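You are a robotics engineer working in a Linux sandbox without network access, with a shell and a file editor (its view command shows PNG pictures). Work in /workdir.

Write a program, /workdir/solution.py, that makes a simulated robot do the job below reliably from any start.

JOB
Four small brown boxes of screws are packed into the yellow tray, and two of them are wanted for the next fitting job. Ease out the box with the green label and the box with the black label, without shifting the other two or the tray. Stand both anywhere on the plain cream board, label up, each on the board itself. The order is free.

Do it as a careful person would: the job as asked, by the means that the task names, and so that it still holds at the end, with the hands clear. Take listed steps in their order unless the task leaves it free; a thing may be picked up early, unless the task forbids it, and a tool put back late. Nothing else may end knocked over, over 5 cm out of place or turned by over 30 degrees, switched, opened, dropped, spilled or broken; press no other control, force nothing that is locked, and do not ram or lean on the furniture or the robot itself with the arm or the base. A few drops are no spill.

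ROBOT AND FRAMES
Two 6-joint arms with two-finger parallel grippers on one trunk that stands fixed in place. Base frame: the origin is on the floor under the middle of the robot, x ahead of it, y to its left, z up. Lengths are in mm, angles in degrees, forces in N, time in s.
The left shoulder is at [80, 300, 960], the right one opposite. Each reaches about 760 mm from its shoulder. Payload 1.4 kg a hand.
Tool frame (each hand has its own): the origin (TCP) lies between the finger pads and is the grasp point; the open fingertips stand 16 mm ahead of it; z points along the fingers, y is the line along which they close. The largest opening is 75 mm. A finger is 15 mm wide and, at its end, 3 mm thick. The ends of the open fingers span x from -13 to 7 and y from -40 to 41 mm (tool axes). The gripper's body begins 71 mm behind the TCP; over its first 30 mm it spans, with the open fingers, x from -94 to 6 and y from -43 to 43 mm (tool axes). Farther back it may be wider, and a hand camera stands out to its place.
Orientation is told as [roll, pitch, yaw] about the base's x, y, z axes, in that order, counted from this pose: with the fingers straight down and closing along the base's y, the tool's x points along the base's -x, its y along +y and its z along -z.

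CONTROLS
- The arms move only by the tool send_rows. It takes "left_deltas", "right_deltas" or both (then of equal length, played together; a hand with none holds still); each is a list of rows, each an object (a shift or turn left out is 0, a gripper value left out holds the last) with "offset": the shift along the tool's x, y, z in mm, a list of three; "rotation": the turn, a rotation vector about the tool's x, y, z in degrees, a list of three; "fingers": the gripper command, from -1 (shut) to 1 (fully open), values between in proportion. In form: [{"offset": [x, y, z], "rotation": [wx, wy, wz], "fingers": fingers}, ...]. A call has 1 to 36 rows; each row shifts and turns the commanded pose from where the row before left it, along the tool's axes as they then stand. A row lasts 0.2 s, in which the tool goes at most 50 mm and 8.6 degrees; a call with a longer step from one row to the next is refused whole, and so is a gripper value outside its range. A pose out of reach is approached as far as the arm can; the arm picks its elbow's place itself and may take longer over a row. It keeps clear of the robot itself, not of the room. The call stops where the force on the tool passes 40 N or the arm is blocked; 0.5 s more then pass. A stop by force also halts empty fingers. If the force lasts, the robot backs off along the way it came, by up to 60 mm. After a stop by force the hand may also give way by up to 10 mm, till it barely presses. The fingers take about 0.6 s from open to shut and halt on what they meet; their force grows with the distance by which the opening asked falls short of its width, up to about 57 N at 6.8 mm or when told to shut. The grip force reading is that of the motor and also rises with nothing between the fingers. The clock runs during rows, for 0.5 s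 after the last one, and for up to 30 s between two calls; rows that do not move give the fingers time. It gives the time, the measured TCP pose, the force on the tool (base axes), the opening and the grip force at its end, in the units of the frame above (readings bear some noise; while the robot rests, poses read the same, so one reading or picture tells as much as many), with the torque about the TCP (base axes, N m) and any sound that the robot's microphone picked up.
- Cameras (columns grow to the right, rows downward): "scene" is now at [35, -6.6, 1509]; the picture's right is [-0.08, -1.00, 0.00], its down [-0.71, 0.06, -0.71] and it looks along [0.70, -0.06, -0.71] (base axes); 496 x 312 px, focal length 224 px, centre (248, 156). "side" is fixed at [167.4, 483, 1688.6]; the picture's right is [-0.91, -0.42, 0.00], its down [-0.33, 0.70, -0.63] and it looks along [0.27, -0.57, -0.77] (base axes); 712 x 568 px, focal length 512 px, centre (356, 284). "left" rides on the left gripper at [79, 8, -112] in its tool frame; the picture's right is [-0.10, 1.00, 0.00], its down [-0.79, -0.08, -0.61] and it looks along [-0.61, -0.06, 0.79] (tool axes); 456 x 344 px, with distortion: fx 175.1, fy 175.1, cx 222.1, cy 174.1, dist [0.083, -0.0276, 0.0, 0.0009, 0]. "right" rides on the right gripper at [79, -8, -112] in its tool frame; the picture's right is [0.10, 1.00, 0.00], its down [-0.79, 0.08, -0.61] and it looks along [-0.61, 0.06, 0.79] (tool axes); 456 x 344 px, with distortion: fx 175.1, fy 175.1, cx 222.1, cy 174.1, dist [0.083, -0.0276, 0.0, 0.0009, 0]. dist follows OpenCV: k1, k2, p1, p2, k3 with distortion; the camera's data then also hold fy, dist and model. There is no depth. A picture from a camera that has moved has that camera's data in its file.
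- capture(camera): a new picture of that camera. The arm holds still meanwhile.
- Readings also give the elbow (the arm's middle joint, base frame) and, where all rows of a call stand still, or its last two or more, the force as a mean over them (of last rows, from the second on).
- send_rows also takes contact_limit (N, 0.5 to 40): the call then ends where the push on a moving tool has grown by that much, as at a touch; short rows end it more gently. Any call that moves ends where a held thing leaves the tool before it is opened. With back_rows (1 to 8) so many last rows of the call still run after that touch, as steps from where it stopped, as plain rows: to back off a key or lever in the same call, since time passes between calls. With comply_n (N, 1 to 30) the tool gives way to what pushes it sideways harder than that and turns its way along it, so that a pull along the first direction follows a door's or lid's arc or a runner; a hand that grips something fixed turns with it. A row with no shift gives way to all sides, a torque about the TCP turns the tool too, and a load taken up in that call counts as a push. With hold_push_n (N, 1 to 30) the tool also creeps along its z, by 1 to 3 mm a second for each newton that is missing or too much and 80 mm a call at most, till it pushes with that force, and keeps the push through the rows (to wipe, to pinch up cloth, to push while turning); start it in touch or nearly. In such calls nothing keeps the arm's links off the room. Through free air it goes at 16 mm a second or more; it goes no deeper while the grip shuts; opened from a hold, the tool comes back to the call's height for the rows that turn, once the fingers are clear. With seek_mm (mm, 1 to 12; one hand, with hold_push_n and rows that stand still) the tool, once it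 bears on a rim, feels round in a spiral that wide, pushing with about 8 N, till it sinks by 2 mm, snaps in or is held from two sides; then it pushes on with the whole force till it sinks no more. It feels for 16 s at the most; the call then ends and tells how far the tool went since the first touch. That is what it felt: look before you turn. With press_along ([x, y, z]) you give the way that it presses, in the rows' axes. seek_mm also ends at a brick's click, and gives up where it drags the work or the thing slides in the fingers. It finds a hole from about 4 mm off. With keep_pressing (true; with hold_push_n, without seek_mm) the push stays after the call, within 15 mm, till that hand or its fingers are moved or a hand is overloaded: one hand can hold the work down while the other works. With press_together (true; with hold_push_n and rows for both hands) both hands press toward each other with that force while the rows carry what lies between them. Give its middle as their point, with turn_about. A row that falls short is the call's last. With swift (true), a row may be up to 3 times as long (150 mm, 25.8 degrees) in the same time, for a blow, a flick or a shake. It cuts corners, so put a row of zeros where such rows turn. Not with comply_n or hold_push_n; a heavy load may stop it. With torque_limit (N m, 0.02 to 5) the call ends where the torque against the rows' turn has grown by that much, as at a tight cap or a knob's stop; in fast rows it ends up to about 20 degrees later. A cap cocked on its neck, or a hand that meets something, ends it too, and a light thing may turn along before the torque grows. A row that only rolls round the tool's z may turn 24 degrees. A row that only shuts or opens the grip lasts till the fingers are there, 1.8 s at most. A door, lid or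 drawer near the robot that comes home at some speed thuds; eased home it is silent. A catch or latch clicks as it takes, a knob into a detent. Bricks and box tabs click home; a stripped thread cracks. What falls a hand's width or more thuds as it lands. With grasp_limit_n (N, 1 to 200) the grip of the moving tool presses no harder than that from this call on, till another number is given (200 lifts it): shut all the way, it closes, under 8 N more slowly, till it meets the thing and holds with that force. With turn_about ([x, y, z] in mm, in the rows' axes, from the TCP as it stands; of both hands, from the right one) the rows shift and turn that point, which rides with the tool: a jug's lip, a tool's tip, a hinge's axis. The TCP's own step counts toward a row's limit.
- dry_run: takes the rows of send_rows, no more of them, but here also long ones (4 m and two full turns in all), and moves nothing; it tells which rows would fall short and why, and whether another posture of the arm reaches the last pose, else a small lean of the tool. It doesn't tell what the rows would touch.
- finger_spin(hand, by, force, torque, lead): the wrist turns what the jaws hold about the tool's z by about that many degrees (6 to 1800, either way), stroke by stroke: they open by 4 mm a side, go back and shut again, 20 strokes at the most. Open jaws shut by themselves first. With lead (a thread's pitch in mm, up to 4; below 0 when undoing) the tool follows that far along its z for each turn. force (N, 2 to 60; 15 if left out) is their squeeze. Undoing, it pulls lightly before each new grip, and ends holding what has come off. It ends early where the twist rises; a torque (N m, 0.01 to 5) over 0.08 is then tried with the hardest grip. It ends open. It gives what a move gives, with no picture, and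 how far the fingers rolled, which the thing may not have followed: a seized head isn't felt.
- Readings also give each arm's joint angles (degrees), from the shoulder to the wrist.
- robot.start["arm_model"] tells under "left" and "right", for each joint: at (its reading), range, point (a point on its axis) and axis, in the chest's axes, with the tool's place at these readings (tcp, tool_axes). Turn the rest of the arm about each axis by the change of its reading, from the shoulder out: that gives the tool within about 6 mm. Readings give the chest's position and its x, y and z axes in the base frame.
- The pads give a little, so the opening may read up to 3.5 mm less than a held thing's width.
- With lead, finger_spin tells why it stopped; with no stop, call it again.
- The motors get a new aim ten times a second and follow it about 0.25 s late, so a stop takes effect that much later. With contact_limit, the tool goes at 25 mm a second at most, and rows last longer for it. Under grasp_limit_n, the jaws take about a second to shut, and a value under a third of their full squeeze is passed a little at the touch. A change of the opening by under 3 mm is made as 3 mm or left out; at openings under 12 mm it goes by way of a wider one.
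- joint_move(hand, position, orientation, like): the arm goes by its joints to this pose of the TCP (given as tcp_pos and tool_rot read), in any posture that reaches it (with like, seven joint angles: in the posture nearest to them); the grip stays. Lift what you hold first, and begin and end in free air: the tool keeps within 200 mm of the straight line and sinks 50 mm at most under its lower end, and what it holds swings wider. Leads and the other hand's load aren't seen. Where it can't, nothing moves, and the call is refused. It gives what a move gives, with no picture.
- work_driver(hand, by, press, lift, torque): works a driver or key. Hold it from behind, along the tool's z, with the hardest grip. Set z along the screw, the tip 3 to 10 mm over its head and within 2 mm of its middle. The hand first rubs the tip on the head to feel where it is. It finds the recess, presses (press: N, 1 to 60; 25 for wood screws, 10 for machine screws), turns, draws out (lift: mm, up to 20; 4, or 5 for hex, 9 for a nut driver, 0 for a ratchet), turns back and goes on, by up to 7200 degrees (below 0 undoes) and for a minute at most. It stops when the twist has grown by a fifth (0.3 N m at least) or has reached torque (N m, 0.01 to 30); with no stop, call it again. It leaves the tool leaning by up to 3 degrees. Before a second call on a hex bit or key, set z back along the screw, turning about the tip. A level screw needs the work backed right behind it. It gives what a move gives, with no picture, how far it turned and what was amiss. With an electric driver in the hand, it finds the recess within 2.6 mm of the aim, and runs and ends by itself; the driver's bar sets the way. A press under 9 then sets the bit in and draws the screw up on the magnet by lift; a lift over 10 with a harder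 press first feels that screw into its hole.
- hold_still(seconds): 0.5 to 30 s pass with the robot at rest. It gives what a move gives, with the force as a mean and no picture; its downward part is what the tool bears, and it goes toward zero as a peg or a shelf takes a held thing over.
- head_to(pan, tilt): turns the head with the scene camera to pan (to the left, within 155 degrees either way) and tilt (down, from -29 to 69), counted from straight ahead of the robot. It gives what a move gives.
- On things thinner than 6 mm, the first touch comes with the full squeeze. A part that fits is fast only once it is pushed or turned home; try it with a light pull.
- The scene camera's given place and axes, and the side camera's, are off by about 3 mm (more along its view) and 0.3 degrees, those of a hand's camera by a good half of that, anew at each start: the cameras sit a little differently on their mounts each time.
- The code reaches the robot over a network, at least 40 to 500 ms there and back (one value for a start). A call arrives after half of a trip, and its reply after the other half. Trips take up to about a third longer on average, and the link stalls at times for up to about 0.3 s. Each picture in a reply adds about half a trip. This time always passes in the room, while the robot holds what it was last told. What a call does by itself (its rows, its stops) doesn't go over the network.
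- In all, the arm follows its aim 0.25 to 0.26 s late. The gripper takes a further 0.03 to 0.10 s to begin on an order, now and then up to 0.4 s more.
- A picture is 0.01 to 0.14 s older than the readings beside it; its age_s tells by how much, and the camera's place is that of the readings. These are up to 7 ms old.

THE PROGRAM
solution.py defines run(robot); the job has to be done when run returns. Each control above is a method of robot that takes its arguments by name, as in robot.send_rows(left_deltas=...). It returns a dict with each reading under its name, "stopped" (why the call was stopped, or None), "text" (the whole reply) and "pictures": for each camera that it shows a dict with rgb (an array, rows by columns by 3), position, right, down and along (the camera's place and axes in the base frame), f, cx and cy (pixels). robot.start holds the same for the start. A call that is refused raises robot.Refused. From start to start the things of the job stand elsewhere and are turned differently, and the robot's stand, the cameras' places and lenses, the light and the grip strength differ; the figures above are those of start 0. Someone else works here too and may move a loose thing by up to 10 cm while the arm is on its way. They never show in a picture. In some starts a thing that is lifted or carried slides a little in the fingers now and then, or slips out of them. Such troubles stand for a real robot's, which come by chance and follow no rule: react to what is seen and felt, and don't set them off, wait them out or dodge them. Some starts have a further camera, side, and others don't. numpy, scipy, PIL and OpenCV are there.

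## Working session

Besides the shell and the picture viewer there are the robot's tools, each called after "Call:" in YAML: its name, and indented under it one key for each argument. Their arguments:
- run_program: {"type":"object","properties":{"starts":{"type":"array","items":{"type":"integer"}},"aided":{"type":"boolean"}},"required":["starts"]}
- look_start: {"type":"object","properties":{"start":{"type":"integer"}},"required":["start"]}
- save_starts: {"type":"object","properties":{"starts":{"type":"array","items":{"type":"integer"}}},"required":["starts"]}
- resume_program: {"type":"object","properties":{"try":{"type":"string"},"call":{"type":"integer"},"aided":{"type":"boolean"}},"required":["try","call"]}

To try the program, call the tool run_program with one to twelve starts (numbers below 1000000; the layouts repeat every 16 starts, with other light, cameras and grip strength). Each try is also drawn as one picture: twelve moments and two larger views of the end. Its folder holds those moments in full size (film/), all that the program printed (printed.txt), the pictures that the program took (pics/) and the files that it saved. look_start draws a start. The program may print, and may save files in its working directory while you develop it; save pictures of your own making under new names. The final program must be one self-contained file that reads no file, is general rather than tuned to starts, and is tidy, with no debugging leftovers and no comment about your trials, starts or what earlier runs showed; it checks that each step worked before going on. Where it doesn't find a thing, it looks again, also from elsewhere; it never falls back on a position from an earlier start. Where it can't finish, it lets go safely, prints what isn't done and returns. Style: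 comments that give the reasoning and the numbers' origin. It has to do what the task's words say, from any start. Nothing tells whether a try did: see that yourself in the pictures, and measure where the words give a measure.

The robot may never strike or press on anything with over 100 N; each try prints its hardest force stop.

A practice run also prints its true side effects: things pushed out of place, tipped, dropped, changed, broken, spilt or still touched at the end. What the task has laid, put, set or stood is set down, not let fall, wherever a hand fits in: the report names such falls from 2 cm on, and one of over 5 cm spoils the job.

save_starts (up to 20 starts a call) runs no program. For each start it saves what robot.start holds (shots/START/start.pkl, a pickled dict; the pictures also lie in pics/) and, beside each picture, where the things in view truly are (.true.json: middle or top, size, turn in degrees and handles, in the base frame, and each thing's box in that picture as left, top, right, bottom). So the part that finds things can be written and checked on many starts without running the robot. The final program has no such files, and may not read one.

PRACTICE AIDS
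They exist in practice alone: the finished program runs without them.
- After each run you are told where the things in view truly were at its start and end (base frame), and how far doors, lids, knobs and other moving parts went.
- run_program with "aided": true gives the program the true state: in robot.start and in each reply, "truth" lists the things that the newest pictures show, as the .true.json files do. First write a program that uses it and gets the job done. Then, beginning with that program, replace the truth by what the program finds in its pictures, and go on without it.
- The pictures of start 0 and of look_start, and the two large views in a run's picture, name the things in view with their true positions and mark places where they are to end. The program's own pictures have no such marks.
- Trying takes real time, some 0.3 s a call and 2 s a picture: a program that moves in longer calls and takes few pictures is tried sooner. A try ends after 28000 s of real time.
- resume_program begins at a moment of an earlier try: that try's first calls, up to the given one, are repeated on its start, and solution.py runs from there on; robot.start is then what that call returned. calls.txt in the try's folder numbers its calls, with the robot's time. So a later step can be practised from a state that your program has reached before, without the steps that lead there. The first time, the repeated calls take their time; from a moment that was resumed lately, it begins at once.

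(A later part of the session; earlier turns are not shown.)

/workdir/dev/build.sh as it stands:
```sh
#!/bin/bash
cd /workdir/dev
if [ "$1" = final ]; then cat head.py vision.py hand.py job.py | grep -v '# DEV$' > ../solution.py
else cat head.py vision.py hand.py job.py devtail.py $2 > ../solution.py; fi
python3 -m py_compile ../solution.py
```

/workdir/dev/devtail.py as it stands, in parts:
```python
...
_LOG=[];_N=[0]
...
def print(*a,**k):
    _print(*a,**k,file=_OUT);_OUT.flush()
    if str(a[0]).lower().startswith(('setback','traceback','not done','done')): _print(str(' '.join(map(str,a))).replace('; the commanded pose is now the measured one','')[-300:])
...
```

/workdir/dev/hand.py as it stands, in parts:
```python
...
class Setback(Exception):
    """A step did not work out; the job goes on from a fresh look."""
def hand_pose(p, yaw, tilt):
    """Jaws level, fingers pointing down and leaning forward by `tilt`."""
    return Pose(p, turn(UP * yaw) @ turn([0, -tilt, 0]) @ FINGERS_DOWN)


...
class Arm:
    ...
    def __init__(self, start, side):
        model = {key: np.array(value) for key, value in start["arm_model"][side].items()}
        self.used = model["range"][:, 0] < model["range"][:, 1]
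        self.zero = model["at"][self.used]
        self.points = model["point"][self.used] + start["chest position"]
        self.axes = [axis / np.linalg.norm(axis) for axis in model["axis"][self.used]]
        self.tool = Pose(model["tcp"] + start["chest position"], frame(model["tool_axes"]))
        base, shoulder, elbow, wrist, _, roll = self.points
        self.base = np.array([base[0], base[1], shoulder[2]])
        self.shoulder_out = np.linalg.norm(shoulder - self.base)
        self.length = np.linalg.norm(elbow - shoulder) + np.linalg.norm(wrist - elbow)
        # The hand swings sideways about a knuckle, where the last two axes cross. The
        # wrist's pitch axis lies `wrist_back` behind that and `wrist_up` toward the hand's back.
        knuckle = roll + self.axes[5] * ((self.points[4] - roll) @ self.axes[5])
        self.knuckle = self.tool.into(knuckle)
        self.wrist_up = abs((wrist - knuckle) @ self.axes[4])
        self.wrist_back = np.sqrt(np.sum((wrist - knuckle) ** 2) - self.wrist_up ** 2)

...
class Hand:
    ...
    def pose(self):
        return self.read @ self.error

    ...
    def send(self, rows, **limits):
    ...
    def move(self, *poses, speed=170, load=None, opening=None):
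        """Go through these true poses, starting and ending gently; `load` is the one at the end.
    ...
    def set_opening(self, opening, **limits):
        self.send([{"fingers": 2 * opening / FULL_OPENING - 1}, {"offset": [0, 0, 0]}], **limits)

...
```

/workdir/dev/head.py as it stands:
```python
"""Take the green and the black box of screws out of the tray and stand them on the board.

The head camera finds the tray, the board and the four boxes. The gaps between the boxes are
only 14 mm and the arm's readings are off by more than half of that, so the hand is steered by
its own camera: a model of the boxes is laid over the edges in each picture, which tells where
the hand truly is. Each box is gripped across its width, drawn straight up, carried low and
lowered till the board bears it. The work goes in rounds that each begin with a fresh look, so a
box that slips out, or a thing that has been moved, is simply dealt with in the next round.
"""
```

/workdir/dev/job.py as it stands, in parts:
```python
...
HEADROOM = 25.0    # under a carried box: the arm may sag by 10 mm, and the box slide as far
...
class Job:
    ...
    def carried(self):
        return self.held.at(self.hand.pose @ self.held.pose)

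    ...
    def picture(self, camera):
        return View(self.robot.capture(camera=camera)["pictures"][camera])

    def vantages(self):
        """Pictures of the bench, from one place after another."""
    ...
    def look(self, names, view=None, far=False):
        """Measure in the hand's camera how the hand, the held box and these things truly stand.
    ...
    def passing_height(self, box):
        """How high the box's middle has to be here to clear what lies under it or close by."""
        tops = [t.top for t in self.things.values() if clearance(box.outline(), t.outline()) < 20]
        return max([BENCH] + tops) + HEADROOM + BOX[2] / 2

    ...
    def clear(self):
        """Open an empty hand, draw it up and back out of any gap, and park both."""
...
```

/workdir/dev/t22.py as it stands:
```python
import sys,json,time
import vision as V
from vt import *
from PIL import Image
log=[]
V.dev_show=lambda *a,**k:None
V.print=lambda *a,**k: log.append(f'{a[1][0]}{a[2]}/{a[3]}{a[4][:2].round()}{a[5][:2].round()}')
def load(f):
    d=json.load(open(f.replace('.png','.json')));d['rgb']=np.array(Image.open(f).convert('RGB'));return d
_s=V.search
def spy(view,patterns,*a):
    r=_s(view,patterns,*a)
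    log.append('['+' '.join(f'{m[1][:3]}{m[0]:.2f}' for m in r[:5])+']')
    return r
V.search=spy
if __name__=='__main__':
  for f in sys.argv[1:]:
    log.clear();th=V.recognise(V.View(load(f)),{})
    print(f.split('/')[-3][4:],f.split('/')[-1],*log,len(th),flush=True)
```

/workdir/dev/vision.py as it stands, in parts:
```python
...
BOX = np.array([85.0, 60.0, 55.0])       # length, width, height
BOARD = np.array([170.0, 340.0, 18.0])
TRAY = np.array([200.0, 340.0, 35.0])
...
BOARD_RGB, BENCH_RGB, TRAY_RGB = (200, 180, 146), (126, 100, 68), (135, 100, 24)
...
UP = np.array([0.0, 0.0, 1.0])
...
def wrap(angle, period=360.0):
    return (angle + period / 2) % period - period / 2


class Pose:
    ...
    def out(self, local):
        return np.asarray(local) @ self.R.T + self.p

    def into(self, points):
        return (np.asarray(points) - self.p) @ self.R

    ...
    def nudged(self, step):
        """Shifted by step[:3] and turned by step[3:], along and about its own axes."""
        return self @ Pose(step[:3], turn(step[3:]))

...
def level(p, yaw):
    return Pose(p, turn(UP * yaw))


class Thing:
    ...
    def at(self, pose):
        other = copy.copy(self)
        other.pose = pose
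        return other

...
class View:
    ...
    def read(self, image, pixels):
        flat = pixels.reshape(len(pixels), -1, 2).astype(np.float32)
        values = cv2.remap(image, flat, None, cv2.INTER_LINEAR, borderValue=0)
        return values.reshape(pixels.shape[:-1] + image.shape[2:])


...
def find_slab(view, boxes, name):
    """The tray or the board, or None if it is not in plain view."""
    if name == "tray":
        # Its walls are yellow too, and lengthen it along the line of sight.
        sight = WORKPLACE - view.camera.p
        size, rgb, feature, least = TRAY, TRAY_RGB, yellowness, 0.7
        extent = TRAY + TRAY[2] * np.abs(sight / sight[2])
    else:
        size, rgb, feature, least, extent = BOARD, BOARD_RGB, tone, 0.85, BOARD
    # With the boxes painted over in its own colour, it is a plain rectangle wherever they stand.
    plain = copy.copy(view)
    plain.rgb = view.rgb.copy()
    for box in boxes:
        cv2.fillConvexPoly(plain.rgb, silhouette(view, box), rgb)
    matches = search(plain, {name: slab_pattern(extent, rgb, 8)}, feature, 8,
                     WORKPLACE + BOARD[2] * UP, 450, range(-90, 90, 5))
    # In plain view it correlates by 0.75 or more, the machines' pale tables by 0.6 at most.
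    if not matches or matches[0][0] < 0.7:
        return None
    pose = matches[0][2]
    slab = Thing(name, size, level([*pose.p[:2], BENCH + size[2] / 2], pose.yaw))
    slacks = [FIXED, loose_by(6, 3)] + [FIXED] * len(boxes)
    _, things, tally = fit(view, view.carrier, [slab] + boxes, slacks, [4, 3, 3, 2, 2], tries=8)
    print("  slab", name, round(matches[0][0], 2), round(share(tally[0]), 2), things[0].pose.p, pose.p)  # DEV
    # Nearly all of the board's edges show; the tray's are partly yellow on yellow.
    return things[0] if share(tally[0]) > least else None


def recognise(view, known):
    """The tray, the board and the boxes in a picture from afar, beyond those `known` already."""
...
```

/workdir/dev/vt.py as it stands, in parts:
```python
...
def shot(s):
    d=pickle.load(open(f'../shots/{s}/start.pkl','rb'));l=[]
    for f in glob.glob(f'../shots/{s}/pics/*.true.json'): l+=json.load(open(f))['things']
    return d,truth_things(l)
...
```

```bash
cd /workdir/dev; L=(); for d in ../runs/016_* ../runs/010_*; do L+=($(ls $d/pics/*_scene.png | sed -n 2p) $(ls $d/pics/*_scene.png | tail -1)); done; n=${#L[@]}; (python3 t22.py ${L[@]:0:24} > /tmp/a.txt & python3 t22.py ${L[@]:24} > /tmp/b.txt; wait); cat /tmp/a.txt /tmp/b.txt | sed -E 's/\[ ?[0-9-]+\. +[0-9-]+\.\]//g; s/\[boa[^]]*\]//; s/\[tra[^]]*\]//; s/_scene.png//'
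```

```text
start22 003 [blu0.92 gre0.92 pur0.91 bla0.83 bla0.44]  t0.95/0.95  b0.94/1.0 6
start22 077 [blu0.92 gre0.91 pur0.90 bla0.83 bla0.43]  t0.95/0.95  b0.86/1.0 6
start23 005 [gre0.89 blu0.85 pur0.80 bla0.73 bla0.43]  t0.97/0.95  b0.93/1.0 6
start23 140 [gre0.88 blu0.85 pur0.80 bla0.69 blu0.43]  t0.97/0.97  b0.85/1.0 6
start24 005 [gre0.87 pur0.83 blu0.80 bla0.76 bla0.45]  t0.97/0.7  b0.92/1.0 1
start24 096 [gre0.87 pur0.82 blu0.81 bla0.79 bla0.45]  t0.98/0.79  b0.89/0.98 6
start25 003 [gre0.90 blu0.85 pur0.81 bla0.71 bla0.43]  t0.97/0.88  b0.94/1.0 6
start25 234 [blu0.91 pur0.87 bla0.80 bla0.43 bla0.43]  t0.96/0.84  b0.81/0.89 5
start26 005 [gre0.89 blu0.86 pur0.84 bla0.82 blu0.48]  t0.98/0.72  b0.92/0.99 6
start26 075 [gre0.91 blu0.86 pur0.84 bla0.79 blu0.48]  t0.99/0.75  b0.85/0.99 6
start27 005 [gre0.86 pur0.84 blu0.83 bla0.72 bla0.45]  t0.96/0.64  b0.93/0.98 1
start27 084 [gre0.89 pur0.84 blu0.80 bla0.76 bla0.45]  t0.97/0.89  b0.84/1.0 6
start28 005 [gre0.86 blu0.81 pur0.80 bla0.76 bla0.44]  t0.95/0.84  b0.95/1.0 6
start28 107 [gre0.88 blu0.80 pur0.78 bla0.75 bla0.45]  t0.95/0.83  b0.9/0.98 6
start29 005 [gre0.86 pur0.84 blu0.82 bla0.77 bla0.45]  t0.98/0.89  b0.94/1.0 6
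start29 073 [gre0.85 pur0.84 blu0.82 bla0.75 bla0.44]  t0.98/0.88  b0.87/1.0 6
start30 005 [blu0.88 gre0.86 pur0.84 bla0.81 blu0.48]  t0.98/0.79  b0.94/1.0 6
start30 082 [gre0.90 blu0.88 pur0.85 bla0.80 blu0.47]  t0.98/0.85  b0.85/1.0 6
start31 005 [gre0.89 blu0.88 pur0.86 bla0.80 bla0.46]  t0.94/0.83  b0.93/0.84 5
start31 091 [gre0.91 blu0.88 pur0.88 bla0.77 bla0.46]  t0.94/0.76  b0.88/0.95 6
start32 005 [blu0.88 gre0.86 pur0.84 bla0.81 bla0.45]  t0.97/0.73  b0.94/1.0 6
start32 075 [blu0.89 gre0.88 pur0.84 bla0.80 bla0.44]  t0.97/0.71  b0.83/1.0 6
start33 003 [gre0.90 blu0.85 pur0.80 bla0.78 bla0.43]  t0.95/0.97  b0.92/1.0 6
start33 072 [gre0.92 blu0.85 pur0.80 bla0.74 bla0.44]  t0.95/0.99  b0.87/1.0 6
start10 005 [gre0.87 pur0.81 blu0.80 bla0.78 blu0.47]  t0.97/0.75  b0.91/1.0 6
start10 076 [gre0.89 pur0.81 blu0.79 bla0.77 blu0.46]  t0.97/0.85  b0.84/1.0 6
start11 005 [gre0.90 blu0.85 pur0.84 bla0.79 bla0.44]  t0.97/0.78  b0.92/1.0 6
start11 075 [gre0.91 blu0.85 pur0.84 bla0.75 bla0.45]  t0.97/0.77  b0.87/1.0 6
start12 005 [gre0.88 blu0.85 pur0.82 bla0.75 bla0.46]  t0.95/0.98  b0.95/1.0 6
start12 134 [gre0.88 blu0.85 pur0.83 bla0.77 bla0.46]  t0.94/0.94  b0.88/1.0 6
start13 005 [blu0.89 gre0.88 pur0.83 bla0.81 bla0.46]  t0.98/0.72  b0.94/1.0 6
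start13 077 [blu0.89 gre0.88 pur0.83 bla0.82 bla0.45]  t0.98/0.75  b0.88/1.0 6
start14 005 [gre0.87 blu0.87 pur0.85 bla0.76 blu0.45]  t0.97/0.82  b0.93/1.0 6
start14 111 [gre0.92 blu0.87 pur0.85 bla0.75 blu0.45]  t0.97/0.84  b0.88/1.0 6
start15 005 [gre0.92 blu0.89 pur0.83 bla0.78 bla0.45]  t0.97/0.77  b0.93/1.0 6
start15 090 [blu0.89 gre0.88 pur0.83 bla0.79 bla0.45]  t0.96/0.78  b0.88/1.0 6
start16 005 [gre0.89 blu0.85 pur0.84 bla0.75 bla0.44]  t0.96/0.75  b0.94/1.0 6
start16 080 [gre0.86 blu0.84 pur0.84 bla0.76 bla0.44]  t0.96/0.83  b0.87/1.0 6
start17 003 [gre0.90 blu0.86 pur0.83 bla0.79 bla0.44]  t0.94/0.96  b0.94/1.0 6
start17 196 [gre0.91 blu0.86 pur0.86 bla0.75 bla0.45]  t0.94/0.99  b0.86/1.0 6
start18 003 [gre0.88 blu0.87 pur0.85 bla0.80 blu0.43]  t0.95/0.9  b0.94/1.0 6
start18 203 [gre0.89 blu0.88 pur0.86 bla0.73 blu0.44]  t0.94/0.94  b0.91/1.0 6
start19 005 [blu0.89 gre0.88 pur0.87 bla0.79 bla0.45]  t0.94/0.92  b0.94/1.0 6
start19 115 [blu0.89 gre0.88 pur0.87 bla0.75 bla0.45]  t0.94/0.93  b0.85/1.0 6
start20 005 [blu0.89 gre0.88 pur0.82 bla0.81 bla0.45]  t0.97/0.71  b0.93/1.0 6
start20 090 [blu0.91 pur0.89 gre0.86 bla0.76 bla0.46]  t0.95/0.66  b0.88/1.0 3
start21 005 [gre0.85 blu0.83 pur0.83 bla0.73 blu0.45]  t0.98/0.98  b0.94/1.0 6
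start21 092 [gre0.90 blu0.83 pur0.83 bla0.71 blu0.46]  t0.98/0.98  b0.88/1.0 6
```

```bash
cd /workdir; for r in 009_start2 009_start3 010_start12 010_start17 010_start18 011_start17 008_start2 007_start3; do echo "== $r"; grep -B3 -A3 "STOP.*left the tool" runs/$r/dev.txt 2>/dev/null | grep -E "STOP|TRUTH|lift miss|spot" | cut -c1-130; done; for r in 23 28; do echo "== $r"; awk '{printf "%s:%s ", $2, substr($4,1,4)}' runs/016_start$r/calls.txt; echo; done
```

```text
== 009_start2
   TRUTH black [483.0, -247.0, 937.0] -180 1
  lift miss [ 3.9  1.1  9.1  0.1 -1.3  0. ] load 7.0 6.5
[48] t=72.2 r 8 rows [495.5, -244.3, 1045.7] [2.3, -53.3, -0.3] F [2.2, 1.7, 1.5] gap 23.5 0.1 STOP stopped in row 6 (right hand):
   TRUTH black [486.0, -246.0, 930.0] -179 0
== 009_start3
   TRUTH black [580.0, -296.0, 931.0] -180 0
  lift miss [ 0.2  0.7  5.2  0.  -0.1  0.1] load 5.5 5.9
[48] t=85.9 r 8 rows [591.4, -298.9, 1082.3] [-3.9, -65.3, 3.3] F [2.6, 0.8, 0.5] gap 36.1 0.0 STOP stopped in row 8 (right hand):
   TRUTH black [580.0, -299.0, 930.0] 179 0
== 010_start12
   TRUTH green [535.0, -220.0, 940.0] -180 1
  lift miss [ 4.6  1.7  9.7  0.5 -1.5  0.1] load 4.0 2.6
[19] t=34.5 r 9 rows [537.9, -223.5, 1015.1] [1.1, -41.8, -0.1] F [-1.2, 0.1, -1.9] gap 45.6 0.0 STOP stopped in row 7 (right hand
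   TRUTH green [534.0, -220.0, 930.0] -179 0
   TRUTH black [532.0, -296.0, 935.0] -180 1
  lift miss [ 1.9 -0.9  5.1  0.1 -0.5 -0.2] load 7.0 7.5
[73] t=123.7 r 9 rows [548.5, -296.2, 1029.0] [1.5, -43.8, -0.2] F [2.0, 0.2, 1.0] gap 39.5 0.1 STOP stopped in row 5 (right hand)
   TRUTH black [534.0, -296.0, 930.0] -179 0
== 010_start17
   TRUTH black [483.0, -295.0, 932.0] -180 1
  lift miss [ 3.6  0.8  8.7 -0.2 -1.1  0. ] load 7.0 7.2
[48] t=71.9 r 9 rows [496.0, -295.3, 1051.1] [-3.5, -48.2, 4.9] F [-0.3, -0.1, 1.0] gap 35.6 0.1 STOP stopped in row 7 (right hand
   TRUTH black [486.0, -295.0, 930.0] -179 0
  spot [412.6  11.7 945.5] 27 reserve 119
[71] t=105.0 r 17 rows [460.0, -165.7, 1059.1] [-2.4, -46.6, 14.9] F [0.7, -0.6, -0.7] gap 42.6 0.0 STOP stopped in row 8 (right h
   TRUTH black [463.0, -212.0, 930.0] -180 0
   TRUTH purple [480.0, -148.0, 930.0] -179 0
   TRUTH black [463.0, -211.0, 935.0] -180 0
  lift miss [ 1.1 -0.8  6.8  0.1 -0.5  0. ] load 7.0 6.2
[130] t=175.6 r 9 rows [478.1, -207.7, 1060.3] [-1.0, -44.6, 3.0] F [-0.5, -1.2, -0.5] gap 13.2 0.0 STOP stopped in row 9 (right h
   TRUTH black [464.0, -211.0, 930.0] 179 0
   TRUTH tray [480.0, -259.0, 917.0] 90 0
== 010_start18
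   TRUTH green [483.0, -172.0, 942.0] -180 1
  lift miss [ 4.   0.8 13.5  0.5 -1.6 -0.1] load 4.0 2.7
[18] t=36.0 r 8 rows [478.6, -164.0, 1049.6] [3.6, -53.3, -1.0] F [1.4, 1.3, -1.2] gap 21.4 0.0 STOP stopped in row 7 (right hand)
   TRUTH green [483.0, -168.0, 930.0] -180 0
== 011_start17
   TRUTH black [463.0, -217.0, 935.0] -179 0
  lift miss [ 2.1 -0.6  6.3  0.2 -0.5 -0. ] load 7.0 7.2
[40] t=173.8 r 9 rows [477.6, -214.5, 1056.1] [-1.9, -45.7, 3.0] F [-2.5, -0.5, -1.6] gap 39.5 0.0 STOP stopped in row 9 (right ha
   TRUTH black [464.0, -218.0, 930.0] -179 0
== 008_start2
   TRUTH black [482.0, -247.0, 935.0] -180 0
  lift miss [ 2.2  1.1  5.5  0.2 -0.6  0.3] load 5.5 5.3
[21] t=28.5 r 8 rows [478.9, -244.6, 1020.8] [1.2, -17.2, 1.3] F [-3.5, -0.3, -1.6] gap 22.6 0.0 STOP stopped in row 7 (right hand
   TRUTH black [481.0, -247.0, 930.0] -180 0
   TRUTH green [529.0, -266.0, 930.0] 166 0
   TRUTH black [588.0, -296.0, 976.0] -170 30
[67] t=87.6 r 8 rows [586.1, -308.8, 978.6] [-4.9, -23.4, 14.4] F [-18.1, -0.2, -5.3] gap 69.4 1.4 STOP stopped in row 3 (right ha
   TRUTH green [531.0, -270.0, 930.0] 169 0
   TRUTH black [606.0, -308.0, 950.0] 174 68
   TRUTH blue [484.0, -325.0, 930.0] 173 0
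== 007_start3
   TRUTH black [583.0, -297.0, 934.0] -180 1
  lift miss [ 3.6  0.2  7.2 -0.1 -1.1 -0. ] load 7.0 6.3
[63] t=115.8 r 8 rows [595.9, -296.2, 1075.2] [-2.5, -61.1, 2.9] F [0.0, -0.2, 0.7] gap 22.9 0.0 STOP stopped in row 8 (right hand
   TRUTH black [585.0, -297.0, 930.0] 179 0
   TRUTH tray [580.0, -261.0, 917.0] 90 0
  lift miss [-1.3 -0.8  3.5 -0.1  0.5 -0.1] load 4.0 4.3
  lift miss [-0.8  0.8  3.6  0.1  0.2  0.3] load 5.5 5.9
[99] t=189.8 r 3 rows [607.1, -296.5, 1010.9] [-1.9, -62.2, 1.2] F [-1.7, 1.3, -0.7] gap 20.3 0.0 STOP stopped in row 3 (right han
   TRUTH black [588.0, -296.0, 930.0] 179 0
[100] t=190.7 r 8 rows [606.8, -297.0, 1011.0] [-1.9, -62.1, 1.2] F [1.9, 1.4, -0.1] gap 0.5 0.0 STOP stopped in row 1 (right hand
== 23
3.2:send 6.6:send 8.2:head 8.7:capt 18.3:send 18.7:capt 23.5:send 24.0:capt 27.1:send 27.5:capt 29.4:send 29.9:capt 31.5:send 32.0:capt 33.8:send 34.3:capt 36.2:send 36.6:capt 39.0:send 40.6:send 43.2:send 43.6:capt 49.2:send 49.7:capt 52.2:send 52.7:capt 55.1:send 56.7:send 58.3:send 60.8:send 65.6:send 67.1:head 67.6:capt 75.1:send 75.6:capt 80.3:send 80.7:capt 83.3:send 83.8:capt 85.6:send 86.1:capt 88.5:send 89.0:capt 90.8:send 91.3:capt 93.5:send 95.2:send 96.8:send 98.3:send 99.9:send 101.5:send 104.2:send 107.8:send 109.3:head 109.8:capt 119.3:send 119.7:capt 123.8:send 124.3:capt 126.9:send 127.4:capt 129.2:send 129.8:capt 131.5:send 132.0:capt 133.8:send 134.2:capt 136.1:send 136.5:capt 138.9:send 139.5:capt 141.2:send 141.6:capt 143.4:send 144.0:capt 146.3:send 148.1:send 149.8:send 151.4:send 155.3:send 157.9:send 161.5:send 163.0:head 163.4:capt 172.6:send 173.0:capt 177.2:send 177.7:capt 180.2:send 180.8:capt 182.6:send 183.1:capt 185.5:send 186.0:capt 187.8:send 188.2:capt 190.5:send 192.2:send 193.8:send 195.4:send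 198.2:send 198.7:capt 203.7:send 204.1:capt 206.8:send 207.3:capt 210.3:send 211.9:send 213.7:send 216.3:send 220.7:send 222.2:head 222.7:capt 
== 28
3.1:send 6.3:send 7.6:head 7.8:capt 16.6:send 16.9:capt 20.6:send 20.8:capt 23.6:send 23.9:capt 25.2:send 25.4:capt 27.0:send 27.2:capt 28.8:send 28.9:capt 30.5:send 30.8:capt 32.7:send 34.0:send 36.6:send 36.9:capt 42.2:send 42.5:capt 44.7:send 44.9:capt 46.9:send 48.2:send 49.6:send 51.9:send 56.3:send 57.5:head 57.7:capt 65.4:send 65.6:capt 68.5:send 68.8:capt 70.9:send 71.2:capt 72.6:send 72.9:capt 74.9:send 75.1:capt 76.6:send 76.8:capt 78.8:send 80.3:send 81.9:send 83.5:send 84.8:send 88.3:send 90.7:send 93.4:send 94.7:head 94.9:capt 103.5:send 103.7:capt 107.2:send 107.4:capt 110.3:send 110.5:capt 112.0:send 112.3:capt 113.8:send 114.0:capt 116.1:send 116.3:capt 117.9:send 118.1:capt 120.0:send 121.6:send 123.2:send 124.7:send 127.3:send 127.5:capt 132.3:send 132.6:capt 134.8:send 135.0:capt 137.8:send 139.1:send 140.4:send 142.8:send 146.8:send 148.0:head 148.2:capt 
```

```bash
cd /workdir/dev; cp job.py job_v5.py; cp vision.py vision_v3.py; cp hand.py hand_v1.py
python3 - <<'EOF'
import re
s=open('vision.py').read()
s=s.replace("size, rgb, feature, least = TRAY, TRAY_RGB, yellowness, 0.7","size, rgb, feature, least = TRAY, TRAY_RGB, yellowness, 0.5")
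s=s.replace("BOARD, BOARD_RGB, tone, 0.85, BOARD","BOARD, BOARD_RGB, tone, 0.78, BOARD")
s=s.replace("# Nearly all of the board's edges show; the tray's are partly yellow on yellow.","# Nearly all of the board's edges show; of the tray's thin walls, a third may not.")
open('vision.py','w').write(s)
import pickle,json
d=pickle.load(open('../shots/1000/start.pkl','rb'))
print([t for t in json.load(open('../shots/1000/pics/000_scene.true.json'))['things'] if 'sixteen' in t['name']])
print({s:pickle.load(open(f'../shots/{s}/start.pkl','rb'))['pictures']['scene']['f'] for s in range(1000,1020)})
print(d['arm_model']['right']['range'])
EOF
grep -h "gap 5[0-9]\|gap 6[01]" ../runs/010_*/dev.txt | sed 's/.*gap //' | awk '$2>15{print int($1*2)/2}' | sort -n | uniq -c | tr '\n' ' '; cat mkres.py x_res.py x_fault.py show.py
```

```text
[{'name': 'box of three and a half by sixteen screws', 'centre': [530.0, -223.0, 930.0], 'size': [85.0, 60.0, 55.0], 'yaw': 180.0, 'tilt': 0, 'foot_top_z': [903.0, 958.0], 'box': [294, 166, 317, 194]}]
{1000: 208.1, 1001: 216.9, 1002: 185.2, 1003: 242.3, 1004: 215.1, 1005: 252.4, 1006: 257.3, 1007: 213.1, 1008: 231.2, 1009: 211.2, 1010: 228.9, 1011: 236.6, 1012: 255.5, 1013: 223.6, 1014: 218.0, 1015: 207.9, 1016: 215.2, 1017: 188.8, 1018: 211.3, 1019: 248.4}
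[[-148.0, 173.0], [-88.0, 118.0], [0.0, 0.0], [2.0, 175.0], [-88.0, 88.0], [2.0, 178.0], [-118.0, 118.0]]
      6 58      97 58.5     134 59 # python3 mkres.py RUN 'code run at the end of Job.__init__'  -> x_res.py
import sys,pickle,base64,zlib,numpy as np
st=pickle.load(open(f'/workdir/runs/{sys.argv[1]}/log.pkl','rb'))[0][3]
from vision import *
from scipy.spatial.transform import Rotation
m={}
for s in('left','right'):
    rd=Pose(st[s+'_tcp_pos'],Rotation.from_euler('xyz',st[s+'_tool_rot'],degrees=True).as_matrix()@np.diag([-1.,1,-1]))
    q=rd.inverse()@View(st['pictures'][s]).camera;m[s]=(q.p.tolist(),q.R.tolist())
open('x_res.py','w').write(f'''
_AM={st['arm_model']!r};_M={m!r};_SIDE={'side' in st['pictures']}
_Job=Job
class Job(_Job):
    def __init__(s,r):
        r.start=dict(r.start);r.start['arm_model']=_AM
        r.start['pictures']={{c:r.capture(camera=c)['pictures'][c] for c in ('left','right')+(('side',) if _SIDE else ())}}
        super().__init__(r)
        for h in s.hands: h.mount=h.nominal_mount=Pose(*_M[h.side])
        {sys.argv[2]}
''')

_AM={'left': {'at': [0.12, 4.77, 0.0, 87.45, 87.65, 89.65, -0.2], 'range': [[-148.0, 173.0], [-88.0, 118.0], [0.0, 0.0], [2.0, 175.0], [-88.0, 88.0], [2.0, 178.0], [-118.0, 118.0]], 'point': [[60.0, 300.0, -40.9], [80.0, 299.9, 0.0], [80.0, 299.9, 0.0], [102.0, 299.9, 263.1], [349.1, 299.4, 313.5], [388.8, 299.3, 239.6], [349.3, 299.2, 204.2]], 'axis': [[0.0, 0.0, -1.0], [0.002, 1.0, 0.0], [0.0, 0.0, 0.0], [0.002, 1.0, 0.0], [0.002, 1.0, 0.0], [1.0, -0.002, 0.0022], [-0.0021, 0.0062, 1.0]], 'slides': [False, False, False, False, False, False, False], 'tcp': [305.6, 298.6, 73.1], 'tool_axes': [[-1.0, 0.0056, -0.0022], [0.0056, 1.0, -0.0062], [0.0021, -0.0062, -1.0]]}, 'right': {'at': [-36.2, 1.31, 0.0, 90.75, 87.6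, 89.79, -35.93], 'range': [[-148.0, 173.0], [-88.0, 118.0], [0.0, 0.0], [2.0, 175.0], [-88.0, 88.0], [2.0, 178.0], [-118.0, 118.0]], 'point': [[60.0, -300.0, -40.9], [76.2, -311.8, 0.0], [76.2, -311.8, 0.0], [81.0, -315.3, 263.9], [280.3, -461.2, 315.1], [312.5, -484.8, 241.3], [280.9, -461.5, 205.8]], 'axis': [[0.0, 0.0, 1.0], [0.5906, 0.8069, 0.0], [0.0, 0.0, 0.0], [0.5906, 0.8069, 0.0], [0.5906, 0.8069, 0.0], [-0.8069, 0.5906, -0.0061], [0.0071, -0.0006, -1.0]], 'slides': [False, False, False, False, False, False, False], 'tcp': [237.9, -461.4, 74.5], 'tool_axes': [[-1.0, 0.0047, -0.0071], [0.0047, 1.0, -0.0005], [0.0071, -0.0006, -1.0]]}};_M={'left': ([78.84730202340882, 7.007382403055544, -111.58942403062542], [[-0.09899491619745965, -0.7863574600600551, -0.6097884482137692], [0.9950868298038767, -0.07914458717918865, -0.059483909346190744], [-0.001485839132603691, -0.6126810584048886, 0.7903288637990752]]), 'right': ([79.07596233149101, -8.418243848109796, -112.15478300929658], [[0.09669779280456901, -0.786859598304294, -0.6095092365363546], [0.9953137816232863, 0.07651591713999084, 0.059125210654840124], [0.0001139187333505297, -0.6123702205207494, 0.7905711226966812]])};_SIDE=True
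_Job=Job
class Job(_Job):
    def __init__(s,r):
        r.start=dict(r.start);r.start['arm_model']=_AM
        r.start['pictures']={c:r.capture(camera=c)['pictures'][c] for c in ('left','right')+(('side',) if _SIDE else ())}
        super().__init__(r)
        for h in s.hands: h.mount=h.nominal_mount=Pose(*_M[h.side])
        s.stood={'green'}
_Job=Job
class Job(_Job):
    def __init__(s,r):
        super().__init__(r)
        c=tuple(round(x) for x in _TR['board']['centre'][:2]); s.mode=_MODES.get(c); s.n=0; print('Setback: MODE',s.mode,c)
        if s.mode=='wind': globals()['ROUNDS']=2
    def grip(s,name,tilt):
        super().grip(name,tilt)
        if s.mode=='board' and s.n in (0,2):
            for n in s.group(s.things['board'].pose): s.things[n]=s.things[n].at(s.things[n].pose.shifted(np.array([(-30,55,0),(10,-75,0)][s.n//2])))
        if s.mode=='board': s.n+=1
    def vantages(s):
        if s.mode=='hand' and s.n==0:
            s.n=1
            return itertools.islice(super().vantages(),4 if 'side' in s.robot.start['pictures'] else 3,None)
        return super().vantages()
    def free_spot(s):
        if s.mode=='back' and s.n==0:
            s.n=1; raise Setback('forced')
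        return super().free_spot()
    def set_down(s,spot):
        if s.mode=='wind' and s.n<2:
            s.n+=1; s.carry(spot); raise Setback('forced')
        return super().set_down(spot)
    def survey(s):
        super().survey()
        if s.mode=='tray' and s.n<2:
            for n in s.group(s.things['tray'].pose): s.things[n]=s.things[n].at(s.things[n].pose.shifted(np.array([(-40,70,0),(10,-25,0)][s.n])))
            s.n+=1
_MODES={(531,99):'board',(488,210):'hand',(451,157):'back',(530,158):'wind',(512,106):'tray'}
import sys
from vt import *
from mont import mont
def shows(run):
    for e in pickle.load(open(f'/workdir/runs/{run}/log.pkl','rb')):
        if e[0]=='show':
            _,n,tag,rgb,free,focal,centre,dist,p,R,th=e[:11];x=e[11] if len(e)>11 else {}
            v=View.__new__(View);v.rgb=rgb.astype('f');v.free=free.astype('f');v.focal=focal;v.centre=centre;v.dist=dist;v.camera=Pose(p,R);v.root=np.sqrt(v.rgb);v.mount=Pose(*x.get('mount',(np.zeros(3),np.eye(3))));v.x=x
            yield n,tag,v,[Thing(nm,BOARD if nm=='board' else TRAY if nm=='tray' else BOX,Pose(pp,RR)) for nm,pp,RR in th]
if __name__=='__main__':
    ims=[]
    for a in sys.argv[1:]:
        run,ns=a.split(':');ns=[int(x) for x in ns.split(',')]
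        for n,tag,v,th in shows(run):
            if n in ns:
                rgb=v.rgb.copy();im=draw(v,v.camera,th,1.3)
                raw=cv2.resize(rgb,None,fx=1.3,fy=1.3).astype('uint8');m=cv2.resize(v.free,None,fx=1.3,fy=1.3)<.5;im[m]=raw[m]
                if tag!='survey': im=im[::-1,::-1].copy()
                cv2.putText(im,f'{run} #{n} {tag}',(3,14),0,.5,(255,0,255));ims.append(im)
    mont(ims,'/workdir/pics/m0.png',min(3,len(ims)),1)
```

```bash
cd /workdir/dev; cat > x_drop.py <<'EOF'
_DROP={208.1:('green',62),216.9:('green',80),185.2:('green',110),242.3:('green',140),215.1:('green',158),252.4:('green',172),257.3:('green',186),213.1:('green',202),231.2:('green',220),211.2:('black',72),228.9:('black',150),236.6:('black',185),
 255.5:('green',150),223.6:('green',178),218.0:('black',100),207.9:('black',200),215.2:('green',195),188.8:('black',165),211.3:('green',70),248.4:('green',125)}
_Job=Job
class Job(_Job):
    def __init__(s,r):
        super().__init__(r)
        s.drop=_DROP.get(r.start['pictures']['scene']['f']); print('Setback: DROP',s.drop)
    def carry(s,goal):
        if not s.drop or s.held.name!=s.drop[0]: return super().carry(goal)
        hand=s.hand;send=hand.send;aim0=hand.aim;at=s.drop[1];s.drop=None
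        y0=s.things['tray'].pose.into(s.carried().pose.p)[1]
        def cut(rows,**k):
            hand.send=send
            aim=aim0;d=[];aims=[]
            for r in rows:
                aim=aim.nudged(np.r_[r['offset'],r['rotation']]);aims.append(aim);d.append(y0+(aim.p-aim0.p)@s.things['tray'].pose.R[:,1])
            i=int(np.argmin(np.abs(np.array(d[:-2])-at)))
            rows=rows[:i+3];rows[i+1]['fingers']=0.9;hand.aim=aims[i+2]
            send(rows)
            hand.set_opening(0)
            raise Setback(f'dropped at {d[i]:.0f}')
        hand.send=cut
        super().carry(goal)
EOF
cat > x_data.py <<'EOF'
_Job2=Job
class Job(_Job2):
    def step(s):
        if not s.held: return super().step()
        box=s.carried();hand=s.hand;err=s.home_error
        box=box.at(level([*box.pose.p[:2],s.passing_height(box)-HEADROOM],box.pose.yaw))
        _LOG.append(('fell',box.name,box.pose.p,box.pose.R,[(t.name,t.pose.p,t.pose.R) for t in s.things.values()]))
        s.clear()
        old=s.things
        s.things=recognise(next(s.vantages()),{})
        s.things=old
        for back,above,lean in ((55,80,27),(20,65,27),(0,70,15)):
            hand.error=err
            lid=level(box.pose.out(UP*BOX[2]/2),wrap(box.pose.yaw,180))
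            hand.move(hand_pose(lid.out([-back,0,above]),lid.yaw,lean),opening=0)
            s.look(list(s.things),far=True)
        s.clear()
        return False
EOF
cat x_drop.py x_data.py > /tmp/x.py; ./build.sh dev /tmp/x.py
```

```text
(no output)
```

Call:
run_program:
  starts: [1000,1001,1002,1003,1004,1005,1006,1007,1008,1009,1010,1011]
  aided: true

```text
start 1000: the program ran to its end; ended at 572 s after 445 calls; force stops 0; side effects: box of x screws was dropped, not set down; box of three and a half by sixteen screws was let fall 8 cm into its place; picture: runs/018_start1000/film.png
truly, at the start (base frame, mm): box of three and a half by sixteen screws middle [530.0, -223.0, 930.0], turned 180.0 degrees; cream panel offcut middle [512.0, 106.0, 909.0], turned -174.0 degrees; box of five by seventy screws middle [530.0, -297.0, 930.0], turned 180.0 degrees; parts tray middle [530.0, -260.0, 917.0], turned 90.0 degrees; box of four by thirty screws middle [530.0, -371.0, 930.0], turned 180.0 degrees; box of four by forty screws middle [530.0, -149.0, 930.0], turned -180.0 degrees; abrasives drawer middle [589.0, 386.0, 782.0], slid to 0.0 (shut 0.0, open 336.0); edging drawer middle [589.0, -147.0, 782.0], slid to 0.0 (shut 0.0, open 336.0); hinge borer middle [660.0, 500.0, 1089.0], turned -90.0 degrees; dowelled frame middle [470.0, -721.0, 915.0], turned -90.0 degrees; disc sander switch middle [657.0, -30.0, 917.0], turned to -8.0 degrees (shut -8.0, open 8.0)
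truly, at the end (base frame, mm): box of three and a half by sixteen screws middle [531.0, -222.0, 930.0], turned -177.0 degrees; cream panel offcut middle [512.0, 106.0, 909.0], turned -174.0 degrees; box of five by seventy screws middle [530.0, -297.0, 930.0], turned 180.0 degrees; box of four by thirty screws middle [530.0, -371.0, 930.0], turned 180.0 degrees; dowelled frame middle [470.0, -721.0, 915.0], turned -90.0 degrees; parts tray middle [530.0, -260.0, 917.0], turned 90.0 degrees; open-ended spanner middle [585.0, -671.0, 902.0], turned -86.0 degrees; borer clamp arm middle [630.0, 677.0, 1014.0], turned to 84.4 degrees (shut -2.0, open 87.0); abrasives drawer middle [589.0, 386.0, 782.0], slid to 0.0 (shut 0.0, open 336.0); hinge borer middle [660.0, 500.0, 1089.0], turned -90.0 degrees; box of four by forty screws middle [530.0, -149.0, 930.0], turned 180.0 degrees; hinge borer bit middle [698.0, 500.0, 1015.0], turned to 0.0 degrees (shut 0.0, open 360.0); frame stile middle [470.0, -834.0, 915.0], slid to 0.0 (shut 0.0, open 12.0)
truly, parts that move: abrasives drawer slides from 0 (shut) to 336 (open) mm: 0 at the start, 0 to 0 on the way, 0 at the end; edging drawer slides from 0 (shut) to 336 (open) mm: 0 at the start, 0 to 0 on the way, 0 at the end; disc sander switch turns from -8 (shut) to 8 (open) degrees: -8 at the start, -8 to -8 on the way, -8 at the end; borer clamp arm turns from -2 (shut) to 87 (open) degrees: 84.4 at the start, 84.4 to 84.4 on the way, 84.4 at the end; hinge borer bit turns from 0 (shut) to 360 (open) degrees: 0 at the start, 0 to 0 on the way, 0 at the end; frame stile slides from 0 (shut) to 12 (open) mm: 0 at the start, 0 to 0 on the way, 0 at the end; edging iron dial turns from 0 (shut) to 120 (open) degrees: 0 at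 the start, 0 to 0 on the way, 0 at the end; disc sander disc turns from 0 (shut) to 360 (open) degrees: -0 at the start, -0 to -0 on the way, -0 at the end
Setback: DROP ('green', 62)
Setback: dropped at 54
Setback: a pose is out of the arm's reach
Setback: the fingers do not get round the green box
Setback: the fingers do not get round the green box
Setback: the fingers do not get round the green box
Setback: the fingers do not get round the green box
Setback: the fingers do not get round the green box
Setback: the fingers do not get round the green box
Setback: the fingers do not get round the green box
Setback: the fingers do not get round the green box
Setback: the fingers do not get round the green box
Setback: the fingers do not get round the green box
Setback: the fingers do not get round the green box
Setback: the fingers do not get round the green box
Not done: the box with the green label was not seen standing on the board.
Not done: the box with the black label was not seen standing on the board.

start 1001: the program ran to its end; ended at 733 s after 236 calls; force stops 0; side effects: none; picture: runs/018_start1001/film.png
truly, at the start (base frame, mm): box of three and a half by sixteen screws middle [480.0, -223.0, 930.0], turned 180.0 degrees; cream panel offcut middle [410.0, 104.0, 909.0], turned -173.0 degrees; box of five by seventy screws middle [480.0, -297.0, 930.0], turned 180.0 degrees; box of four by thirty screws middle [480.0, -371.0, 930.0], turned 180.0 degrees; dowelled frame middle [420.0, -721.0, 915.0], turned -90.0 degrees; parts tray middle [480.0, -260.0, 917.0], turned 90.0 degrees; abrasives drawer middle [539.0, 386.0, 782.0], slid to 0.0 (shut 0.0, open 336.0); open-ended spanner middle [535.0, -671.0, 902.0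], turned -86.0 degrees; hinge borer middle [610.0, 500.0, 1089.0], turned -90.0 degrees; hinge borer bit middle [648.0, 500.0, 1015.0], turned to 0.0 degrees (shut 0.0, open 360.0); hinge borer switch middle [697.0, 355.0, 968.0], turned to -8.0 degrees (shut -8.0, open 8.0); box of four by forty screws middle [480.0, -149.0, 930.0], turned -180.0 degrees; frame stile middle [420.0, -834.0, 915.0], slid to 0.0 (shut 0.0, open 12.0); hinge borer head middle [675.0, 500.0, 1117.0], slid to -0.0 (shut 0.0, open 69.0)
truly, at the end (base frame, mm): box of three and a half by sixteen screws middle [459.0, -142.0, 985.0], turned -163.0 degrees; cream panel offcut middle [410.0, 104.0, 909.0], turned -173.0 degrees; box of five by seventy screws middle [480.0, -297.0, 930.0], turned -180.0 degrees; box of four by thirty screws middle [480.0, -371.0, 930.0], turned -180.0 degrees; dowelled frame middle [420.0, -721.0, 915.0], turned -90.0 degrees; parts tray middle [480.0, -260.0, 917.0], turned 90.0 degrees; borer clamp arm middle [580.0, 677.0, 1014.0], turned to 84.4 degrees (shut -2.0, open 87.0); hinge borer middle [610.0, 500.0, 1089.0], turned -90.0 degrees; abrasives drawer middle [539.0, 386.0, 782.0], slid to 0.0 (shut 0.0, open 336.0); hinge borer bit middle [648.0, 500.0, 1015.0], turned to 0.0 degrees (shut 0.0, open 360.0); box of four by forty screws middle [480.0, -148.0, 930.0], turned 180.0 degrees; borer toggle clamp middle [580.0, 716.0, 1008.0], turned to 85.0 degrees (shut 0.0, open 85.0); frame stile middle [420.0, -834.0, 915.0], slid to 0.0 (shut 0.0, open 12.0); hinge borer head middle [675.0, 500.0, 1117.0], slid to -0.0 (shut 0.0, open 69.0); worktop joint middle [660.0, -627.0, 919.0], turned -90.0 degrees
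truly, parts that move: abrasives drawer slides from 0 (shut) to 336 (open) mm: 0 at the start, 0 to 0 on the way, 0 at the end; hinge borer bit turns from 0 (shut) to 360 (open) degrees: 0 at the start, 0 to 0 on the way, 0 at the end; hinge borer switch turns from -8 (shut) to 8 (open) degrees: -8 at the start, -8 to -8 on the way, -8 at the end; frame stile slides from 0 (shut) to 12 (open) mm: 0 at the start, 0 to 0 on the way, 0 at the end; hinge borer head slides from 0 (shut) to 69 (open) mm: -0 at the start, -0 to -0 on the way, -0 at the end; borer clamp arm turns from -2 (shut) to 87 (open) degrees: 84.4 at the start, 84.4 to 84.4 on the way, 84.4 at the end; borer toggle clamp turns from 0 (shut) to 85 (open) degrees: 85 at the start, 85 to 85 on the way, 85 at the end; edging drawer slides from 0 (shut) to 336 (open) mm: 0 at the start, 0 to 0 on the way, 0 at the end
Setback: DROP ('green', 80)
Setback: dropped at 88
Setback: a pose is out of the arm's reach
Setback: the hand's camera does not show the green label where it was seen
Setback: the hand's camera does not show the green label where it was seen
Setback: the hand's camera does not show the green label where it was seen
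Setback: the hand's camera does not show the green label where it was seen
Setback: the hand's camera does not show the green label where it was seen
Setback: the hand's camera does not show the green label where it was seen
Setback: the hand's camera does not show the green label where it was seen
Setback: the hand's camera does not show the green label where it was seen
Setback: the hand's camera does not show the green label where it was seen
Setback: the hand's camera does not show the green label where it was seen
Setback: the hand's camera does not show the green label where it was seen
Setback: the hand's camera does not show the green label where it was seen
Not done: the box with the green label was not seen standing on the board.
Not done: the box with the black label was not seen standing on the board.

start 1002: the program ran to its end; ended at 770 s after 232 calls; force stops 0; side effects: none; picture: runs/018_start1002/film.png
truly, at the start (base frame, mm): box of three and a half by sixteen screws middle [530.0, -123.0, 930.0], turned 180.0 degrees; cream panel offcut middle [489.0, 197.0, 909.0], turned 0.0 degrees; box of five by seventy screws middle [530.0, -197.0, 930.0], turned 180.0 degrees; box of four by thirty screws middle [530.0, -271.0, 930.0], turned 180.0 degrees; parts tray middle [530.0, -160.0, 917.0], turned 90.0 degrees; box of four by forty screws middle [530.0, -49.0, 930.0], turned -180.0 degrees; dowelled frame middle [470.0, -621.0, 915.0], turned -90.0 degrees; abrasives drawer middle [589.0, 486.0, 782.0], slid to 0.0 (shut 0.0, open 336.0); edging drawer middle [589.0, -47.0, 782.0], slid to 0.0 (shut 0.0, open 336.0); open-ended spanner middle [585.0, -571.0, 902.0], turned -86.0 degrees; disc sander switch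 middle [657.0, 70.0, 917.0], turned to -8.0 degrees (shut -8.0, open 8.0)
truly, at the end (base frame, mm): box of three and a half by sixteen screws middle [518.0, -49.0, 985.0], turned -166.0 degrees; cream panel offcut middle [489.0, 197.0, 909.0], turned 0.0 degrees; box of five by seventy screws middle [530.0, -197.0, 930.0], turned 180.0 degrees; dowelled frame middle [470.0, -621.0, 915.0], turned -90.0 degrees; box of four by thirty screws middle [530.0, -271.0, 930.0], turned 180.0 degrees; frame stile middle [470.0, -734.0, 915.0], slid to 0.0 (shut 0.0, open 12.0); open-ended spanner middle [585.0, -571.0, 902.0], turned -86.0 degrees; abrasives drawer middle [589.0, 486.0, 782.0], slid to 0.0 (shut 0.0, open 336.0); parts tray middle [530.0, -160.0, 917.0], turned 90.0 degrees
truly, parts that move: abrasives drawer slides from 0 (shut) to 336 (open) mm: 0 at the start, 0 to 0 on the way, 0 at the end; edging drawer slides from 0 (shut) to 336 (open) mm: 0 at the start, 0 to 0 on the way, 0 at the end; disc sander switch turns from -8 (shut) to 8 (open) degrees: -8 at the start, -8 to -8 on the way, -8 at the end; frame stile slides from 0 (shut) to 12 (open) mm: 0 at the start, 0 to 0 on the way, 0 at the end; edging iron dial turns from 0 (shut) to 120 (open) degrees: 0 at the start, 0 to 0 on the way, 0 at the end; disc sander disc turns from 0 (shut) to 360 (open) degrees: -0 at the start, -0 to -0 on the way, -0 at the end; worktop bolt nut turns from 0 (shut) to 1080 (open) degrees: -0 at the start, -0 to -0 on the way, -0 at the end
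Setback: DROP ('green', 110)
Setback: dropped at 117
Setback: a pose is out of the arm's reach
Setback: the boxes are no longer where they were seen
Setback: the boxes are no longer where they were seen
Setback: the boxes are no longer where they were seen
Setback: the boxes are no longer where they were seen
Setback: the boxes are no longer where they were seen
Setback: the boxes are no longer where they were seen
Setback: the boxes are no longer where they were seen
Setback: the boxes are no longer where they were seen
Setback: the boxes are no longer where they were seen
Setback: the hand's camera does not show the green label where it was seen
Setback: the boxes are no longer where they were seen
Setback: the boxes are no longer where they were seen
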